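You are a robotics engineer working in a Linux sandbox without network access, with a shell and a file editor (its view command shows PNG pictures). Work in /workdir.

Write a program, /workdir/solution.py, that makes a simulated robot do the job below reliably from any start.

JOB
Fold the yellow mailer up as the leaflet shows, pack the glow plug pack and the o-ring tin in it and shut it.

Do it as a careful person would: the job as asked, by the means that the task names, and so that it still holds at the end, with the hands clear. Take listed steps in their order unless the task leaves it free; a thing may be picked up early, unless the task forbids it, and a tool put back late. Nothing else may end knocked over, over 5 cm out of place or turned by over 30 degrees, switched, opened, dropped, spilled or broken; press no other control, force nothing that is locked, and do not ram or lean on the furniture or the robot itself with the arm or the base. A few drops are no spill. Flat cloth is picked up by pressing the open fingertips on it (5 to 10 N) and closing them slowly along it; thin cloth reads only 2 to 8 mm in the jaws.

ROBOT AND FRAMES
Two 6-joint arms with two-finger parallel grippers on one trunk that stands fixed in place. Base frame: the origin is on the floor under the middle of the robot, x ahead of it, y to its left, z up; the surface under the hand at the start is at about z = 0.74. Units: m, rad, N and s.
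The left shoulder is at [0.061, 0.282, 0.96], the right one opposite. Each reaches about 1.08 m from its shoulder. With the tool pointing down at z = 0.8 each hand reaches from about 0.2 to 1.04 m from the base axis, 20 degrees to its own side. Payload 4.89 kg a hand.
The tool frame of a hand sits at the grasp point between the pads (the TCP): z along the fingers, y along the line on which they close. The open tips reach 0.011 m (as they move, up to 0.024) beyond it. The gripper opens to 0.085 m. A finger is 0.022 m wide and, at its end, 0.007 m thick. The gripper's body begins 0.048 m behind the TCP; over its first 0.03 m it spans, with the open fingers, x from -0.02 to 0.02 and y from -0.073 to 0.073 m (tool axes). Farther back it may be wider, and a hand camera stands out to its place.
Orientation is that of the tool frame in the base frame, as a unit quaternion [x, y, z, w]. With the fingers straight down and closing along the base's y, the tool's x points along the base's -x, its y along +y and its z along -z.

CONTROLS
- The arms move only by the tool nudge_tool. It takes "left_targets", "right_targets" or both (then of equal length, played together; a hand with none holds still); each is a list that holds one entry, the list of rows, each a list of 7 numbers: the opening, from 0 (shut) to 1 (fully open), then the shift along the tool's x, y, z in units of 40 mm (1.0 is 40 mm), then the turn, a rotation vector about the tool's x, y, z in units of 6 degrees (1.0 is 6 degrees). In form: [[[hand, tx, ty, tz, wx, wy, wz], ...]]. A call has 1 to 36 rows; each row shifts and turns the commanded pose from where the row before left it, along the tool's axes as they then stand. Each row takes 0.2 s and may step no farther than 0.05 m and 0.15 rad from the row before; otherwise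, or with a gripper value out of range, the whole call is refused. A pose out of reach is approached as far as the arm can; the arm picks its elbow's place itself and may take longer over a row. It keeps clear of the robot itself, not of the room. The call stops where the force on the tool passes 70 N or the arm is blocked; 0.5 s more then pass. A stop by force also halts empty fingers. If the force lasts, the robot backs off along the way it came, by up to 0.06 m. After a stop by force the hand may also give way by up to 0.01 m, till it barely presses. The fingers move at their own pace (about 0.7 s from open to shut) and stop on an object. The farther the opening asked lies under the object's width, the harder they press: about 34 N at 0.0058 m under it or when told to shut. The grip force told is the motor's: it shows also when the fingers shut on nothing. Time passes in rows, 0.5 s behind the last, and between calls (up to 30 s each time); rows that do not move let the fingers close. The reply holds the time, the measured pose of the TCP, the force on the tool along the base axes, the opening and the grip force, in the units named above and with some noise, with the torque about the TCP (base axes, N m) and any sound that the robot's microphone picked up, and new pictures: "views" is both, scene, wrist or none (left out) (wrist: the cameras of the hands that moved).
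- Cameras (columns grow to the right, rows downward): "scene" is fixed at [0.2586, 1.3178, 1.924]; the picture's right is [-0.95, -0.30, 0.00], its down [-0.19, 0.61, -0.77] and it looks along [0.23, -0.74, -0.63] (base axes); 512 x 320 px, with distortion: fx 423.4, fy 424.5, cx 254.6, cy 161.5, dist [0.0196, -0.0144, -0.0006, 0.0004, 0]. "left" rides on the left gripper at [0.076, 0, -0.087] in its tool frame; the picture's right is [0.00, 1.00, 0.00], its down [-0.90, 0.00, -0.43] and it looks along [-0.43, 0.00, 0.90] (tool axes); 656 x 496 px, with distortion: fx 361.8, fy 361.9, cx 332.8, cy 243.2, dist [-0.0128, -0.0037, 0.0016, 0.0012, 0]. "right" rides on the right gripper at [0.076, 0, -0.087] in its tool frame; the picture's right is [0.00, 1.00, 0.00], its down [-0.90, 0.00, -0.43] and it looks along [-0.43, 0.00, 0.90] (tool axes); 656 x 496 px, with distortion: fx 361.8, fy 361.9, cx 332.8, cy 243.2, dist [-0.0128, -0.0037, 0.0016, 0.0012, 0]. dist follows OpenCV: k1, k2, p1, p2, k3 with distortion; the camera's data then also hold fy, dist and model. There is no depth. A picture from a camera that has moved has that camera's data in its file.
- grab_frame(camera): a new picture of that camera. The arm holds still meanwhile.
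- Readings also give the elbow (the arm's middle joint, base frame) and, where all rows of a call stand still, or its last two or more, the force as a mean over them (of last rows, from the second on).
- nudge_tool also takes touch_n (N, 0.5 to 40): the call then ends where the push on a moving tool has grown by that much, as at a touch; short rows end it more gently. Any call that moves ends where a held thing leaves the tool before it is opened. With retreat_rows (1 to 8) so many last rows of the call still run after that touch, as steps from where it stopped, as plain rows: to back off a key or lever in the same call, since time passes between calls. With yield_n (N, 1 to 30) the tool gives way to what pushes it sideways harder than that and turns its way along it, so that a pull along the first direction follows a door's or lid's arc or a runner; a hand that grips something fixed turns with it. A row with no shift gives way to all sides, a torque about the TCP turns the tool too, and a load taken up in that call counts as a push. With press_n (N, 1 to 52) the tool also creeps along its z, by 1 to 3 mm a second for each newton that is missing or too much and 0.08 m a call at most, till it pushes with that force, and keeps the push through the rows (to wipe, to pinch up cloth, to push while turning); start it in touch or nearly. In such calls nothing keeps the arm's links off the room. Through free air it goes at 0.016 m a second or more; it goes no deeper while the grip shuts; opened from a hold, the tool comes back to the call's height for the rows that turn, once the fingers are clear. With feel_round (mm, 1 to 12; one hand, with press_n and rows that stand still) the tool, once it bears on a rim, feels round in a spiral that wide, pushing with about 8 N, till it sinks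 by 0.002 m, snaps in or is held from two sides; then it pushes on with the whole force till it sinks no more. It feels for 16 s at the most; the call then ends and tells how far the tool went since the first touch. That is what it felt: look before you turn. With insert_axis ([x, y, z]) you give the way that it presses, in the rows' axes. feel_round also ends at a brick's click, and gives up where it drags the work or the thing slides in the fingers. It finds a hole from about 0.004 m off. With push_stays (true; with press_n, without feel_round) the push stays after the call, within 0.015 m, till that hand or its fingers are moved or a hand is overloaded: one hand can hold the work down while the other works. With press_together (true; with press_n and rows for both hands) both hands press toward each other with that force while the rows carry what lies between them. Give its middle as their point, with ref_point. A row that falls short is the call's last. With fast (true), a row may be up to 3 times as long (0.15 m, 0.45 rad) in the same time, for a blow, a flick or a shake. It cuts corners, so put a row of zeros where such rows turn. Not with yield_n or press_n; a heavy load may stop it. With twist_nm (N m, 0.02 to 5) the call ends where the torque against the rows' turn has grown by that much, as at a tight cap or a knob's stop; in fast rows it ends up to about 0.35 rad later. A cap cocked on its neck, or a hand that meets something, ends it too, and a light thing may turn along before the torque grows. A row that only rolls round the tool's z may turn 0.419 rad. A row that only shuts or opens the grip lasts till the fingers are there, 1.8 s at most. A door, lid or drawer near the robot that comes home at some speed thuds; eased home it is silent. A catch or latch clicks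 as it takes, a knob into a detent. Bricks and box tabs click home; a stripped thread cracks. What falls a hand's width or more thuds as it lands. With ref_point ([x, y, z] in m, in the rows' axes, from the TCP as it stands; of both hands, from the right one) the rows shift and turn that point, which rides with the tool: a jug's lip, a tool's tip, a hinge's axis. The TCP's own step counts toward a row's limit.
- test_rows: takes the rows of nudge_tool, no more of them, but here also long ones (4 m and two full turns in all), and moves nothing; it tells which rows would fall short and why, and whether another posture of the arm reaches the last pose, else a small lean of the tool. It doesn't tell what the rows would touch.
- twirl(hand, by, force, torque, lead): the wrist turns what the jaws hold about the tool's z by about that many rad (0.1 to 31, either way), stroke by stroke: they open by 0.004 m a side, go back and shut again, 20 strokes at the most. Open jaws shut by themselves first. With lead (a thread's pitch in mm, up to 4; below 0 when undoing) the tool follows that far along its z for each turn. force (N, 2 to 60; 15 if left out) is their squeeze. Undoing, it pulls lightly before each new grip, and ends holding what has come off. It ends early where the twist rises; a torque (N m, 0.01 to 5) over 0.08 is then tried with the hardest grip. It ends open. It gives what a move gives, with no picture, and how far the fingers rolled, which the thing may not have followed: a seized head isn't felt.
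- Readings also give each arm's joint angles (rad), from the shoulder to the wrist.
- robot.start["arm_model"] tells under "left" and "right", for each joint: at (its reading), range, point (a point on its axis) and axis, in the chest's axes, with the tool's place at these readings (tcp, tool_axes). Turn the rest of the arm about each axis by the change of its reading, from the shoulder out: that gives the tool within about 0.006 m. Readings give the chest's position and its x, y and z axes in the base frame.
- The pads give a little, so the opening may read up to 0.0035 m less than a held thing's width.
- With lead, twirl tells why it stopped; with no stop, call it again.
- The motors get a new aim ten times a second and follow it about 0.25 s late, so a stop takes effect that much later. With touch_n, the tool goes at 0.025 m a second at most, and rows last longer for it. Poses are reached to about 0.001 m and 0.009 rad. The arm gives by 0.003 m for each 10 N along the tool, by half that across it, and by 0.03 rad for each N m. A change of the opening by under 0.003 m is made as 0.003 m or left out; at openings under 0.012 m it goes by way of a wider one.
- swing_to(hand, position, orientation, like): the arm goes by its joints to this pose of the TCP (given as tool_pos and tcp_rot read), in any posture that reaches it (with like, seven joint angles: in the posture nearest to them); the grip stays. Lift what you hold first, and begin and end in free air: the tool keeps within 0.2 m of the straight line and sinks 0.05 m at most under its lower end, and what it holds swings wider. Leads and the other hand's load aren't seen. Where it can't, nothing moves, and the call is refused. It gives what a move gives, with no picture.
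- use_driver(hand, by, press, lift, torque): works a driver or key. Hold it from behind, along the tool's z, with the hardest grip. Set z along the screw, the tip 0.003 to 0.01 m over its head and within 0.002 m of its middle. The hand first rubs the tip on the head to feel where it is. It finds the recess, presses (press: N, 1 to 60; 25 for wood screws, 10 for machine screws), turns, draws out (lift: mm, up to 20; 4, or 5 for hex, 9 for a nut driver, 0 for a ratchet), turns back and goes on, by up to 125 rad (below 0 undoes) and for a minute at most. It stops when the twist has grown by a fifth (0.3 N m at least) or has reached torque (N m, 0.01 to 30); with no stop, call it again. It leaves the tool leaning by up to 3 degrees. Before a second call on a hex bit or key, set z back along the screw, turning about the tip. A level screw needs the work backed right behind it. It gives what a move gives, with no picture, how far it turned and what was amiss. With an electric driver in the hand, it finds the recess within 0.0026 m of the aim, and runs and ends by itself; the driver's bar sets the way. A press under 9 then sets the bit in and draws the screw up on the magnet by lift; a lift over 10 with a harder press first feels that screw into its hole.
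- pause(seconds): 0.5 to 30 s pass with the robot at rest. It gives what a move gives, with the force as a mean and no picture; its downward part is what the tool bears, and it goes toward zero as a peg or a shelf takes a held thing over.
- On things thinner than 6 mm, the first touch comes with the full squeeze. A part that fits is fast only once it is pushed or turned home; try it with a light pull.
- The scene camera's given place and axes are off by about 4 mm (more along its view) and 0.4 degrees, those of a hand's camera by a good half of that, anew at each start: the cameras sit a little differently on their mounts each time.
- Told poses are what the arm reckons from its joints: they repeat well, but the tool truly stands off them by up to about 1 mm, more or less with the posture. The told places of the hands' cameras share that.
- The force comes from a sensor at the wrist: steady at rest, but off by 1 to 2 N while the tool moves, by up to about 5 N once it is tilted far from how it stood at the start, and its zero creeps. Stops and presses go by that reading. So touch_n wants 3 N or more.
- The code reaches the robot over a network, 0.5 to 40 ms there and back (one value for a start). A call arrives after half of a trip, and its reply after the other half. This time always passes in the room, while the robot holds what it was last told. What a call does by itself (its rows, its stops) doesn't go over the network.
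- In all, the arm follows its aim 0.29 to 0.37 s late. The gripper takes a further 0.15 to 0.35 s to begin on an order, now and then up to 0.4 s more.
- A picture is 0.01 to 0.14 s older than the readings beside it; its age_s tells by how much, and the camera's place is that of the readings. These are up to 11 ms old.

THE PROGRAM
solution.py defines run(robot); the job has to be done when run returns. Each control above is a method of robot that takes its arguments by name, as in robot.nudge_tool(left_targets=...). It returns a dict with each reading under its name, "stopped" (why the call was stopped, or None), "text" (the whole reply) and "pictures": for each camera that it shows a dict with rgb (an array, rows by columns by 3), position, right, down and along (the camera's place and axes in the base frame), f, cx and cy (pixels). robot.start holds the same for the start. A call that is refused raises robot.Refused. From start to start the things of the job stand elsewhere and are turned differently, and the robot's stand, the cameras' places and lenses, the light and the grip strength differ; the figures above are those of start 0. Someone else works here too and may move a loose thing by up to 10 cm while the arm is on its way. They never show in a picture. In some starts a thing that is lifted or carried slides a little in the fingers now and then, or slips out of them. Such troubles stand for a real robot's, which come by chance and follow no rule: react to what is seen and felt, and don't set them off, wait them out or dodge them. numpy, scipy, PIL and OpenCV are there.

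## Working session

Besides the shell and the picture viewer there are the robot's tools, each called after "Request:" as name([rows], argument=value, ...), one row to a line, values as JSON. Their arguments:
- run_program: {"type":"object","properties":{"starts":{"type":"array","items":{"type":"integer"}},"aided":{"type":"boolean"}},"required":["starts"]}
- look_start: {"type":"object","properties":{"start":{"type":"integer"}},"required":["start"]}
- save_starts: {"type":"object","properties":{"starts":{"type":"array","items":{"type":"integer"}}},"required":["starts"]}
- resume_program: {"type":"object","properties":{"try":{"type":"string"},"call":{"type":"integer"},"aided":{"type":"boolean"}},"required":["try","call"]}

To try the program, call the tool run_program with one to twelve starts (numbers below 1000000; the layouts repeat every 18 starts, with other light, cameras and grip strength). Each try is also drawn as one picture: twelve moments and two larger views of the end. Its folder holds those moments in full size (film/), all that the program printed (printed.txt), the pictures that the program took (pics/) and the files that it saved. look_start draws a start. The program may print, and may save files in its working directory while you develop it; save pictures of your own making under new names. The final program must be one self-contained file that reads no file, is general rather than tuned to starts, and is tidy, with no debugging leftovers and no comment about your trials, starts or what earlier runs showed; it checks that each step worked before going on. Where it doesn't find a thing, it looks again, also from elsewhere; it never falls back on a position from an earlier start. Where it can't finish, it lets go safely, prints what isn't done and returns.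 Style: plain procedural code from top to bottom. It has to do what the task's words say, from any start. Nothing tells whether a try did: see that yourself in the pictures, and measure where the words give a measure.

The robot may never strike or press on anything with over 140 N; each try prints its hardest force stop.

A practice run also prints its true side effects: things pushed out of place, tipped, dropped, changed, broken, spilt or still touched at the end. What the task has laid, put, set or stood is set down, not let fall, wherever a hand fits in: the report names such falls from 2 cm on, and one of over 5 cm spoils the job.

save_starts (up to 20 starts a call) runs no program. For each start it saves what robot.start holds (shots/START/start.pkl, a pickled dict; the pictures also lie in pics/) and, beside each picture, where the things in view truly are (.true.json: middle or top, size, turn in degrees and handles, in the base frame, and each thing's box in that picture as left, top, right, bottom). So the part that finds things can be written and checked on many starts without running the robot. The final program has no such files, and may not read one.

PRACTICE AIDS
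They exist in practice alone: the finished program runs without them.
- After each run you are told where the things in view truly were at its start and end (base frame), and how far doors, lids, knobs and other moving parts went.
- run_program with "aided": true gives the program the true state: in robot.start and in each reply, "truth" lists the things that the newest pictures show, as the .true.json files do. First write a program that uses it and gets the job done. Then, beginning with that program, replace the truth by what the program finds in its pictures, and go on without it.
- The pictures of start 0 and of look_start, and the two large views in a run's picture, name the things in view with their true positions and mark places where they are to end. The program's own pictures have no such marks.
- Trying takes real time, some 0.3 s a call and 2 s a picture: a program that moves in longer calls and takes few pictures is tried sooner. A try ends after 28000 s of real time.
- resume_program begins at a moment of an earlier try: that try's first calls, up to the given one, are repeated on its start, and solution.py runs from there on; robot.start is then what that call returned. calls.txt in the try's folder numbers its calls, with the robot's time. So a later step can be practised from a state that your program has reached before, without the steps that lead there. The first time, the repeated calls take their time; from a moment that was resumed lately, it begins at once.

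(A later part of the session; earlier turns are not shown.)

```bash
cd /workdir && sed -n 1,640p solution.py
```

```text
"""Fold the yellow mailer, pack the glow plug pack and the o-ring tin in it, and shut it.

Lengths are in mm and angles in degrees. Moves are written in a work frame, mostly the mailer's: its origin lies on the
table under the middle of the box's floor, X runs to the right, Y toward the lid and Z up. Side -1 is left, +1 is right.
A waypoint is [X, Y, Z, roll, lean_x, lean_y, gap]: the point between the fingertips, the turn of the hand about the
vertical (at 0 the jaws close along X and the camera is toward -Y), the lean of its body toward X and Y, and the opening.
"""
import itertools
import re

import cv2
import numpy as np
from scipy.spatial.transform import Rotation
from scipy.stats import siegelslopes

HANDS = ('left', 'right')
TABLE = 740.0
UP = np.array([0, 0, 1.0])
ITEMS = {'glow plug pack': ('blue', 118, 42), 'o-ring tin': ('red', 54, 54)}

# What the program knows as it goes: readings, commanded poses, the work frame and the estimate of the mailer.
S = {}


class Slip(Exception):
    """A move did not go as planned; the step can be tried again."""


class Failed(Exception):
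    """The job cannot be finished."""


# ---------------------------------------------------------------- geometry

def sind(angle):
    return np.sin(np.radians(angle))


def cosd(angle):
    return np.cos(np.radians(angle))


def atand(y, x):
    return np.degrees(np.arctan2(y, x))


def wrap(angle):
    return (angle + 180) % 360 - 180


def turn(vector):
    return Rotation.from_rotvec(np.radians(np.array(vector, float))).as_matrix()


def hand(side):
    return 'right' if side > 0 else 'left'


def set_frame(x, y, yaw):
    S.update(origin=np.array([x, y, TABLE]), yaw=yaw, axes=turn([0, 0, yaw]))


def robot_frame():
    set_frame(0, 0, -90)


def mailer_frame():
    set_frame(S['est']['x'], S['est']['y'], S['est']['yaw'])


def in_frame(place):
    """A place (x, y, direction) of the base frame in the work frame."""
    return np.array([*S['axes'][:2, :2].T @ (np.array(place[:2]) - S['origin'][:2]), place[2] - S['yaw']])


def finger_reach(gap):
    """How far the fingertips stand beyond the TCP."""
    return np.interp(gap, [0, 8, 17, 34, 51, 68, 85], [23.9, 24.6, 24.6, 23.3, 20.9, 16.9, 11.1])


def attitude(roll, lean_x, lean_y):
    return turn([-lean_y, lean_x, 0]) @ turn([0, 0, roll]) @ np.array([[0, -1, 0], [-1, 0, 0], [0, 0, -1.0]])


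def to_pose(way):
    """A waypoint as the TCP's position and axes in the base frame, and the gap."""
    axes = S['axes'] @ attitude(*way[3:6])
    return S['origin'] + S['axes'] @ np.array(way[:3], float) - axes[:, 2] * finger_reach(way[6]), axes, way[6]


def to_way(position, axes, gap):
    local = S['axes'].T @ axes
    back = -local[:, 2]
    slant = np.hypot(*back[:2])
    lean = atand(slant, back[2]) * back[:2] / max(slant, 1e-9)
    lens = turn([lean[1], -lean[0], 0]) @ local[:, 0]
    tip = S['axes'].T @ (position + axes[:, 2] * finger_reach(gap) - S['origin'])
    return np.array([*tip, atand(lens[0], -lens[1]), *lean, gap])


def moved(way, step):
    return np.array(way, float) + [*step, 0, 0, 0, 0]


def mirror(side, way):
    """A waypoint that is written for the right side, on this side."""
    return np.array(way, float) * [side, 1, 1, side, side, 1, 1]


def touching(point, normal, roll, lean_x, lean_y, gap=0):
    """The waypoint at which the part of the fingertips that leads along the normal lies at the point."""
    corners = np.array([[a * x, b * (gap / 2 + y), z] for x, y, z in ((11, 6.2, 0), (7, 12.5, -5.5))
                        for a in (1, -1) for b in (1, -1)]) @ attitude(roll, lean_x, lean_y).T
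    lead = corners @ normal
    return np.array([*(point - corners[lead > lead.max() - 0.05].mean(0)), roll, lean_x, lean_y, gap])


# ---------------------------------------------------------------- moving

def call(control, **arguments):
    try:
        reply = getattr(S['robot'], control)(**arguments)
    except S['robot'].Refused as refusal:
        raise Slip(f'a move was refused ({refusal})') from refusal
    S['clicks'] += 'click' in str(reply.get('heard'))
    if control != 'grab_frame':
        S['reply'] = reply
    return reply


def measured(h):
    return 1000 * np.array(S['reply'][h + '_tool_pos'], float), Rotation.from_quat(S['reply'][h + '_tcp_rot']).as_matrix()


def force(h):
    return S['axes'].T @ np.array(S['reply'][h + '_contact_force'], float)


def width(h):
    return 1000 * S['reply'][h + '_width']


def aim(h):
    """The waypoint that a hand was last told to go to."""
    return to_way(*S['told'][h], S['gap'][h])


def where(h):
    return to_way(*measured(h), S['gap'][h])


def settle(*hands):
    """In free air: take the commanded pose from the readings."""
    for h in hands:
        S['told'][h] = measured(h)


def play(poses, **options):
    """Run through a list of poses for each hand that moves. Raises Slip where something stops the move."""
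    done, total = 0, len(next(iter(poses.values())))
    while done < total:
        part = {h: line[done:done + 36] for h, line in poses.items()}
        rows = {h + '_targets': [[[b[2] / 85, *(a[1].T @ (b[0] - a[0]) / 40),
                                   *(Rotation.from_matrix(a[1].T @ b[1]).as_rotvec(degrees=True) / 6)]
                                  for a, b in zip([S['told'][h]] + line, line)]] for h, line in part.items()}
        why = call('nudge_tool', **rows, **options)['stopped']
        row = re.search(r'row (\d+)', why or '')
        count = int(np.clip(int(row[1]) if row else 36, 1, min(36, total - done)))
        for h, line in part.items():
            position, axes, S['gap'][h] = line[count - 1]
            if why:
                position, read = measured(h)
                axes = axes if Rotation.from_matrix(axes.T @ read).magnitude() < 0.015 else read
            S['told'][h] = position, axes
            astray = np.linalg.norm(measured(h)[0] - position)
            if 'press_n' not in options and astray > 6 + 0.4 * np.linalg.norm(force(h)):
                settle(h)
                why = 'the arm fell short' if astray > 30 else why
        # Card that slides between the jaws is reported as a lost load; that matters only while an item is carried.
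        if why and (S['carrying'] or 'left the tool' not in why):
            raise Slip(why)
        done += max(count - 1, 1) if why else count


def move(ways, step=35, **options):
    """Take one or both hands through their waypoints, by at most step mm a row."""
    here = {h: aim(h) for h in ways}
    poses = {h: [] for h in ways}
    for goals in zip(*ways.values()):
        goals = dict(zip(ways, np.array(goals, float)))
        rows = 1
        for h in ways:
            change = goals[h] - here[h]
            lean = np.hypot(change[4], change[5])
            rows = max(rows, int(np.ceil(max((np.linalg.norm(change[:3]) + 0.4 * lean) / step, (lean + abs(change[3])) / 7.5))))
        for h in ways:
            poses[h] += [to_pose(here[h] + (goals[h] - here[h]) * i / rows) for i in range(1, rows + 1)]
        here = goals
    play(poses, **options)


def go(h, *ways, **options):
    move({h: ways}, **options)


def both(way):
    move({hand(side): [mirror(side, way)] for side in (-1, 1)})


def shift(h, by, **options):
    go(h, moved(aim(h), by), **options)


def stand(h, gap, rows=3, **options):
    """Keep the TCP still while the fingers go to this gap."""
    S['gap'][h] = gap
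    call('nudge_tool', **{h + '_targets': [[[gap / 85, 0, 0, 0, 0, 0, 0]] * rows]}, **options)


def press_on(h, point, roll, lean_x, lean_y, newton, approach):
    """Hold the work down at a point with the shut fingertips, until this hand is moved again."""
    way = touching(point + 4 * UP, -UP, roll, lean_x, lean_y)
    go(h, moved(way, (0, 0, approach)))
    go(h, way, touch_n=15)
    stand(h, 0, 8, press_n=newton, push_stays=True, insert_axis=list(S['told'][h][1].T @ -UP))
    if where(h)[2] < way[2] - 12:
        raise Slip('there was nothing to hold down')


def lift_off(h):
    shift(h, (0, 0, 30), step=15)
    settle(h)


def pinch(h, above, around, shut, thickness):
    """Come down around a wall of card and shut the jaws on it."""
    go(h, above)
    go(h, around, touch_n=10)
    go(h, shut, shut, step=1)
    stand(h, 0)
    if abs(width(h) - thickness) > 1.5 + 0.15 * thickness:
        raise Slip(f'the jaws missed the card ({width(h):.1f} mm)')


def let_go(h, gap, back=90):
    """Take the load off a hand, open it and draw it back along its axis."""
    shift(h, (0, 0, where(h)[2] - aim(h)[2]))
    stand(h, gap, 4)
    shift(h, -back * S['axes'].T @ S['told'][h][1][:, 2])
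    settle(h)


def withdraw():
    """Free both hands from whatever they are doing and raise them."""
    S['carrying'] = False
    for h in HANDS:
        try:
            if where(h)[2] < 225:
                let_go(h, min(max(width(h) + 12, 30), 85))
                shift(h, (0, 0, max(260 - aim(h)[2], 0)))
        except Slip:
            settle(h)


# ---------------------------------------------------------------- pictures

# What the shut fingers hide in a hand's picture, in focal lengths from its middle.
FINGERS = [(-0.11, 0.04), (0.11, 0.04), (0.19, 0.25), (0.34, 0.25), (1.0, 0.62), (1.0, 1.0),
           (-1.0, 1.0), (-1.0, 0.68), (-0.34, 0.25), (-0.19, 0.25)]

# Maps of the table have cells of this size; GRID holds each cell's x and y in the base frame.
CELL = 2.5
GRID = np.stack(np.meshgrid(np.arange(250, 1250, CELL), np.arange(-750, 750, CELL), indexing='ij'), -1)


def prepare(h, picture):
    """A picture as layers of colour classes, with its camera."""
    rgb = cv2.GaussianBlur(picture['rgb'].astype(np.float32), (0, 0), 0.7)
    log = np.log(rgb + 2)
    red_green, green_blue = log[..., 0] - log[..., 1], log[..., 1] - log[..., 2]
    yellow = np.minimum(green_blue - 1.3 * np.maximum(red_green, 0), 1.0) * np.clip(rgb[..., 1] / 20, 0, 1)
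    card = yellow > 0.55
    clear = np.ones(card.shape, np.uint8)
    cv2.fillPoly(clear, [(np.array(FINGERS) * picture['f'] + [picture['cx'], picture['cy']]).astype(np.int32)], 0)
    return dict(
        hand=h, yellow=yellow, card=card, clear=clear, shade=log[..., 1],
        warmth=np.minimum(red_green + green_blue, 1) * (green_blue > 0.5 * red_green - 0.08),
        wood=~card & (red_green + green_blue > 0.45) & (red_green > 0.08) & (green_blue > np.maximum(0.2, 0.5 * red_green)),
        red=(red_green > 0.45) & (green_blue < 0.4 * red_green) & (rgb[..., 0] > 45),
        blue=(red_green + green_blue < -0.35) & (rgb[..., 2] > 45),
        at=1000 * np.array(picture['position']),
        axes=np.array([picture['right'], picture['down'], picture['along']], float).T,
        lens=(picture['f'], picture.get('fy', picture['f']), picture['cx'], picture['cy'], *picture.get('dist', [0] * 5)))


def take(*hands):
    return [prepare(h, call('grab_frame', camera=h)['pictures'][h]) for h in hands]


def camera(shot, est):
    """Place and axes of a picture's camera, corrected for how it sits on its mount."""
    mount = np.array([est[shot['hand'], i] for i in range(6)])
    return shot['at'] + shot['axes'] @ mount[:3], shot['axes'] @ turn(mount[3:])


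def project(shot, est, points):
    at, axes = camera(shot, est)
    local = (points - at) @ axes
    depth = np.maximum(local[..., 2], 1)
    x, y = np.clip(local[..., 0] / depth, -2, 2), np.clip(local[..., 1] / depth, -2, 2)
    fx, fy, cx, cy, k1, k2, p1, p2, k3 = shot['lens']
    r2 = x * x + y * y
    bend = 1 + r2 * (k1 + r2 * (k2 + r2 * k3))
    return np.stack([fx * (x * bend + 2 * p1 * x * y + p2 * (r2 + 2 * x * x)) + cx,
                     fy * (y * bend + p1 * (r2 + 2 * y * y) + 2 * p2 * x * y) + cy], -1)


def sample(layer, pixels):
    pixels = pixels.astype(np.float32)
    return cv2.remap(layer.astype(np.float32), pixels[..., 0], pixels[..., 1], cv2.INTER_LINEAR)


def from_above(shot, height, *layers):
    """Layers of a picture as maps of a level plane at this height over the table."""
    pixels = project(shot, S['est'], np.dstack([GRID, np.full(GRID.shape[:2], S['est']['z'] + height)]))
    return [sample(shot[layer], pixels) for layer in layers]


def to_cells(points):
    """Column and row in a map for points (x, y)."""
    return np.round((np.asarray(points)[..., 1::-1] - GRID[0, 0, ::-1]) / CELL).astype(np.int32)


def disc(radius):
    size = 2 * int(radius / CELL) + 1
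    return cv2.getStructuringElement(cv2.MORPH_ELLIPSE, (size, size))


def distance_to(mask):
    return CELL * np.minimum(cv2.distanceTransform((mask == 0).astype(np.uint8), cv2.DIST_L2, 5), 1000)


def table_maps(shots):
    """The shares of the pictures that show card and bare wood in each cell, and where anything was seen."""
    card, wood, seen = np.zeros((3, *GRID.shape[:2]), np.float32)
    for shot in shots:
        is_card, is_wood, clear = from_above(shot, 0, 'card', 'wood', 'clear')
        card, wood, seen = card + is_card * clear, wood + is_wood * clear, seen + clear
    return card / np.maximum(seen, 0.5), wood / np.maximum(seen, 0.5), seen > 0.9


def find_edge(shots):
    """The table's front edge: its x at y = 0 and its direction toward the right. None where it is not seen."""
    card, wood, seen = table_maps(shots)
    top = cv2.morphologyEx((card + wood > 0.5).astype(np.uint8), cv2.MORPH_OPEN, disc(12))
    count, labels, stats, _ = cv2.connectedComponentsWithStats(top)
    if count < 2:
        return None
    first = np.argmax(labels == 1 + np.argmax(stats[1:, cv2.CC_STAT_AREA]), 0)
    column = np.arange(len(first))
    good = (first > 4) & seen[first - 4, column] & (wood[np.minimum(first + 3, len(wood) - 1), column] > 0.5)
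    x, y = GRID[first[good], column[good]].T
    if len(x) < 80:
        return None
    slope, offset = siegelslopes(x - CELL / 2, y)
    return (offset, atand(-1, -slope)) if np.sum(np.abs(x - offset - slope * y) < 5) > 60 else None


def find_item(name, shots, top=17):
    """Middle (x, y) and direction of an item whose top is that high over the table. None where it is not seen."""
    colour, length, breadth = ITEMS[name]
    least, found = 22, None
    for shot in shots:
        tint, warmth = from_above(shot, top, colour, 'warmth')
        away = distance_to(cv2.morphologyEx((tint > 0.5).astype(np.uint8), cv2.MORPH_OPEN, np.ones((2, 2))))
        around = cv2.blur((warmth > 0.45).astype(np.float32), (int(130 / CELL),) * 2)
        # Print and glare hide parts of the colour, so the item is what lies near it and is less warm than wood and card.
        for margin, limit in itertools.product((6, 20, 0.75 * length), (0.45, 0.33, 0.2)):
            body = ((away < margin) & (warmth < limit)).astype(np.uint8)
            body = cv2.morphologyEx(cv2.morphologyEx(body, cv2.MORPH_CLOSE, disc(3)), cv2.MORPH_OPEN, disc(8))
            for contour in cv2.findContours(body, cv2.RETR_EXTERNAL, cv2.CHAIN_APPROX_NONE)[0]:
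                corners = cv2.boxPoints(cv2.minAreaRect(contour))[:, ::-1] * CELL + GRID[0, 0]
                short, long = sorted((corners[1] - corners[0], corners[2] - corners[1]), key=np.linalg.norm)
                misfit = abs(np.linalg.norm(long) + 1 - length) + abs(np.linalg.norm(short) + 1 - breadth)
                column, row = to_cells(corners.mean(0))
                if misfit < least and away[row, column] < length / 3 and around[row, column] > 0.3:
                    least, found = misfit, np.array([*corners.mean(0), atand(long[1], long[0])])
    return found


# ---------------------------------------------------------------- the model of the mailer

def make_panels():
    """For each panel: its parent, a point on its crease, the crease's direction, and its outline in the flat blank."""
    def whole(half):
        return half + [(-x, y) for x, y in half[::-1]]

    panels = {
        'base': (None, (0, 0), (1, 0), whole([(83.3, -51.4), (83.3, 51.4)])),
        'front': ('base', (0, -51.4), (-1, 0), whole([(0.1, -100), (7.4, -103), (10.5, -110.5), (80, -110.5), (80, -51.4)])),
        'back': ('base', (0, 51.4), (1, 0), whole([(80, 51.4), (80, 110.8)])),
        'lid': ('back', (0, 110.8), (1, 0), whole([(72, 110.8), (72, 210)])),
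        'flap': ('lid', (0, 210), (1, 0), whole([(67.5, 210), (67.5, 245), (65, 254), (58.5, 260.5), (49.5, 263)]))}
    ear = [(80, 54.5), (127.5, 54.5), (127.5, 92.5), (103, 107), (80, 108.5)]
    wing = [(72, 113.5), (80, 114), (92, 119.5), (103.5, 131), (121, 155), (121, 187), (72, 204)]
    for side in (-1, 1):
        for name, parent, crease, outline in (
                ('front ear', 'front', 80, [(x, -y) for x, y in ear]),
                ('back ear', 'back', 80, ear),
                ('wing', 'lid', 72, wing),
                ('wall', 'base', 83.3, [(83.3, -52.8), (142.3, -52.8), (142.3, 52.8), (83.3, 52.8)]),
                ('top', ('wall', side), 142.3, [(142.3, -48.5), (149.2, -48.5), (149.2, 48.5), (142.3, 48.5)]),
                ('inner', ('top', side), 149.2, [(149.2, -48.5), (206.5, -45.5), (206.5, 45.5), (149.2, 48.5)])):
            panels[name, side] = (parent, (side * crease, 0), (0, -side), [(side * x, y) for x, y in outline])
    return panels


def make_rim():
    """Points every few mm along all outlines, the way out of the panel at each, and that panel's number."""
    points, outward, owner = [], [], []
    for number, panel in enumerate(PANELS.values()):
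        outline = np.array(panel[3], np.float32)
        sense = np.sign(cv2.contourArea(outline, True))
        for a, b in zip(outline, np.roll(outline, -1, 0)):
            length = np.linalg.norm(b - a)
            for along in np.arange(4, length - 3, 5):
                points.append([*(a + (b - a) * along / length), 0])
                outward.append([sense * (b[1] - a[1]) / length, sense * (a[0] - b[0]) / length, 0])
                owner.append(number)
    return np.array(points, float), np.array(outward, float), np.array(owner)


PANELS = make_panels()
RIM, OUTWARD, OWNER = make_rim()
MOUNTS = {(h, i): 2 if i < 3 else 0.25 for h in HANDS for i in range(6)}


def first_estimate():
    """An estimate holds the mailer's pose, each crease's angle, the cameras' mounts and how far blur widens an outline."""
    return {**dict.fromkeys([*PANELS, *MOUNTS, 'x', 'y', 'yaw', 'blur'], 0.0), 'z': TABLE}


def placed(est):
    """The turn and shift that take each panel from the flat blank to its place in the base frame."""
    places = {}
    for name, (parent, point, direction, _) in PANELS.items():
        if parent is None:
            places[name] = turn([0, 0, est['yaw']]), np.array([est['x'], est['y'], est['z'] + 1.4])
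        else:
            axes, offset = places[parent]
            fold, point = turn(np.array([*direction, 0]) * est[name]), np.array([*point, 0])
            places[name] = axes @ fold, offset + axes @ (point - fold @ point)
    return places


def rim_in_base(places, points, owner):
    axes, offset = [np.array(part)[owner] for part in zip(*places.values())]
    return np.einsum('nij,nj->ni', axes, points) + offset


def outline_matches(shot, est, span):
    """Rim points on the model's silhouette, each with the place within span pixels where the yellow ends in the picture."""
    places = placed(est)
    faces = np.array([1.4 * np.sign((shot['at'] - offset) @ axes[:, 2]) for axes, offset in places.values()])
    mask = np.zeros(shot['card'].shape, np.uint8)
    for panel, face, (axes, offset) in zip(PANELS.values(), faces, places.values()):
        corners = project(shot, est, np.array([(x, y, face) for x, y in panel[3]]) @ axes.T + offset)
        cv2.fillPoly(mask, [np.round(16 * corners).astype(np.int32)], 1, shift=4)
    mask = cv2.morphologyEx(mask, cv2.MORPH_CLOSE, np.ones((3, 3)))

    points = RIM + faces[OWNER, None] * UP
    pixel, outer, along = [project(shot, est, rim_in_base(places, points + step, OWNER))
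                           for step in (0, OUTWARD, np.cross(UP, OUTWARD))]
    normal = (along - pixel)[:, ::-1] * [1, -1]
    normal *= (np.sign(np.sum(normal * (outer - pixel), 1)) / np.maximum(np.linalg.norm(normal, axis=1), 1e-9))[:, None]

    def across(layer, steps):
        return sample(layer, pixel[:, None] + normal[:, None] * np.array(steps, float)[:, None])

    on_rim = (across(mask, (2.5, 4, 6)).max(1) < 0.1) & (across(mask, (-2, -4)).min(1) > 0.9)
    on_rim &= across(shot['clear'], (-span - 2, 0, span + 2)).min(1) > 0.9
    steps = np.arange(-span - 2, span + 2.1, 0.5)
    yellow = across(shot['yellow'], steps)
    fall, steps = (yellow[:, :-6] - yellow[:, 6:]) * (yellow[:, :-6] > 0.5), steps[3:-3]
    peak = np.argmax(fall * (1 - 0.3 * np.abs(steps) / span), 1)
    height = fall[np.arange(len(peak)), peak]
    weight = np.clip(fall - 0.5 * height[:, None], 0, None) * (np.abs(steps - steps[peak, None]) < 2.1)
    goal = pixel + normal * ((weight * steps).sum(1) / np.maximum(weight.sum(1), 1e-6))[:, None]
    chosen = on_rim & (height > 0.2)
    return points[chosen], OWNER[chosen], normal[chosen], goal[chosen], on_rim.sum()


def fit(shots, est, spread, spans=(14, 8, 4, 3)):
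    """Fit the values named in spread to the outlines, each held to its old value by that much.

    Gives the new estimate and the share of the outline that agrees with it.
    """
    names, sigma = list(spread), np.array(list(spread.values()), float)
    old = np.array([est[name] for name in names], float)

    def with_values(values):
        return {**est, **dict(zip(names, values))}

    def errors(values, matches):
        trial = with_values(values)
        places = placed(trial)
        return trial['blur'] + np.concatenate([np.sum((project(shot, trial, rim_in_base(places, points, owner)) - goal) * normal, 1)
                                               for shot, (points, owner, normal, goal, _) in zip(shots, matches)])

    values = old
    for span in spans:
        matches = [outline_matches(shot, with_values(values), span) for shot in shots]
        error = errors(values, matches)
        slopes = np.array([errors(values + 0.05 * unit, matches) - error for unit in np.eye(len(names))]).T / 0.05
        change = np.zeros(len(names))
        for _ in range(6):
            weighted = slopes.T * 0.25 / (1 + ((error + slopes @ change) / (span / 5)) ** 2)
            change = np.linalg.solve(weighted @ slopes + np.diag(sigma ** -2), (old - values) / sigma ** 2 - weighted @ error)
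        values = values + change
    return with_values(values), np.sum(np.abs(error + slopes @ change) < 1.6) / max(sum(match[4] for match in matches), 60)


def mismatch(shot, est):
    """How badly the model explains a picture: yellow where it has none or the reverse, and uneven shade within a panel."""
    card, clear, shade = shot['card'][::2, ::2], shot['clear'][::2, ::2] > 0, shot['shade'][::2, ::2]
    at, view = camera(shot, est)
    fx, fy, cx, cy = shot['lens'][:4]
    labels, nearness = np.zeros(card.shape, np.uint8), np.zeros(card.shape)
    for label, (name, (axes, offset)) in enumerate(placed(est).items(), 1):
        mask = np.zeros_like(labels)
        corners = project(shot, est, np.array(PANELS[name][3]) @ axes[:, :2].T + offset)
        cv2.fillPoly(mask, [np.round(8 * corners).astype(np.int32)], 1, shift=4)
        v, u = np.nonzero(mask)
        plane = axes[:, 2] @ view / ((offset - at) @ axes[:, 2] + 1e-6)
        near = plane[0] * (2 * u - cx) / fx + plane[1] * (2 * v - cy) / fy + plane[2]
        shown = near > nearness[v, u]
        labels[v[shown], u[shown]], nearness[v[shown], u[shown]] = label, near[shown]
    inside = (labels > 0) & card & clear
    owner, shade = labels[inside], shade[inside]
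    means = np.bincount(owner, shade, 1) / np.maximum(np.bincount(owner, minlength=1), 1)
    return np.sum(((labels > 0) != card) & clear) + 0.8 * np.minimum(((shade - means[owner]) / 0.45) ** 2, 1).sum()


def scan(shots, est, name, values):
    """The estimate with one value changed to what explains the pictures best; in doubt, it changes little."""
    step = values[1] - values[0]
    for _ in range(2):
        best = min(values, key=lambda value: abs(value - est[name]) + sum(mismatch(shot, {**est, name: value}) for shot in shots))
        values = best + step * np.array([0, -0.25, 0.25, -0.5, 0.5])
    return {**est, name: best}


def find_blank(shots):
    """The estimate for the flat blank, wherever it lies. None where it is not seen."""
    card, _, seen = table_maps(shots)
    evidence = cv2.resize((2 * card - 1) * seen, None, fx=0.5, fy=0.5, interpolation=cv2.INTER_AREA).astype(np.float32)
    half = int(280 / (2 * CELL))
    evidence = cv2.copyMakeBorder(evidence, half, half, half, half, cv2.BORDER_CONSTANT)
    best, rough = 0.45, None
    for yaw in range(-180, 180, 4):
        shape = np.zeros((2 * half + 1, 2 * half + 1), np.uint8)
        for panel in PANELS.values():
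            cells = (np.array(panel[3]) @ turn([0, 0, yaw])[:2, :2].T)[:, ::-1] / (2 * CELL) + half
            cv2.fillPoly(shape, [np.round(cells).astype(np.int32)], 1)
        pattern = (2.0 * shape - cv2.dilate(shape, disc(8))).astype(np.float32)
        _, score, _, (column, row) = cv2.minMaxLoc(cv2.matchTemplate(evidence, pattern / np.abs(pattern).sum(), cv2.TM_CCORR))
        if score > best:
            x, y = GRID[2 * row, 2 * column] + CELL / 2
            best, rough = score, dict(x=x, y=y, yaw=yaw)
    if rough is None:
        return None
    est, agree = fit(shots, {**S['est'], **rough}, dict(x=30, y=30, yaw=10))
    return est if agree > 0.3 else None


def measure(shots, est, parts):
    """Fit the mailer, starting from an estimate that is about right but for the angles of these parts."""
    spread = dict(x=20, y=20, yaw=8, lid=3, flap=3, front=4, back=5)
    spread.update({name: 4 for name in PANELS if name[0] in ('wing', 'front ear', 'back ear')})
    if max(est['wall', -1], est['wall', 1]) > 84:
        spread.update(front=0.7, back=0.7)
    est, agree = fit(shots, est, spread)
    for _ in range(2):
        before = est
        for name in parts:
            est = scan(shots, est, name, np.arange(-6, 101 if name in ('lid', 'back') else 127, 6.0))
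        est, agree = fit(shots, est, {name: sigma for name, sigma in spread.items() if name not in parts})
        if all(abs(est[name] - before[name]) < 8 for name in parts):
            break
    return est, agree


# ---------------------------------------------------------------- looking

# Places to look from: over the whole table (robot's frame), and at the mailer (about its middle). All for the right hand.
OVERVIEWS = ([230, 640, 420, 0, 0, 8, 0], [230, 640, 420, 0, 0, -12, 0], [420, 680, 380, 0, -8, 0, 0], [150, 560, 420, 0, 0, 12, 0])
CLOSE_VIEWS = ([190, -70, 250, 0, 38, -13, 0], [170, -60, 340, 0, 26, -8, 0], [230, -10, 300, 0, 35, 0, 0])
TURNED_VIEWS = ([130, 60, 280, 85, 5, 0, 0], [190, 40, 280, -85, 25, 0, 0])


def search(what, find, least=1):
    """Look over the table from one place after another until find makes something of the pictures."""
    robot_frame()
    shots = []
    for count, way in enumerate(OVERVIEWS, 1):
        both(way)
        shots += take(*HANDS)
        found = find(shots) if count >= least else None
        if found is not None:
            return found, shots
    raise Failed(f'the {what} was not found')


def search_item(name):
    return search(name, lambda shots: find_item(name, shots))[0]


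def calibrate():
    """Find how the cameras sit on the hands from the flat blank, seen from six sides."""
    for needed in (0.75, 0.65, 0.45):
        set_frame(S['est']['x'], S['est']['y'], -90)
        shots = []
        for way in (*TURNED_VIEWS, CLOSE_VIEWS[0]):
            both(way)
            shots += take(*HANDS)
        est, agree = fit(shots, S['est'], dict(x=30, y=30, yaw=10, z=1, blur=0.5) | MOUNTS, spans=(14, 8, 5, 3, 3))
        if agree > needed:
            S['est'] = est
            return
        S['est'], _ = search('mailer', find_blank)
    raise Failed('the blank does not look as it should')


def look(*parts):
    """Measure where the mailer stands and how far these parts are folded. Leaves the work frame on the mailer."""
    for way in CLOSE_VIEWS:
        set_frame(S['est']['x'], S['est']['y'], -90 + np.clip(wrap(S['est']['yaw'] + 90), -20, 20))
        both(way)
        shots = take(*HANDS)
        est, agree = measure(shots, S['est'], parts)
```

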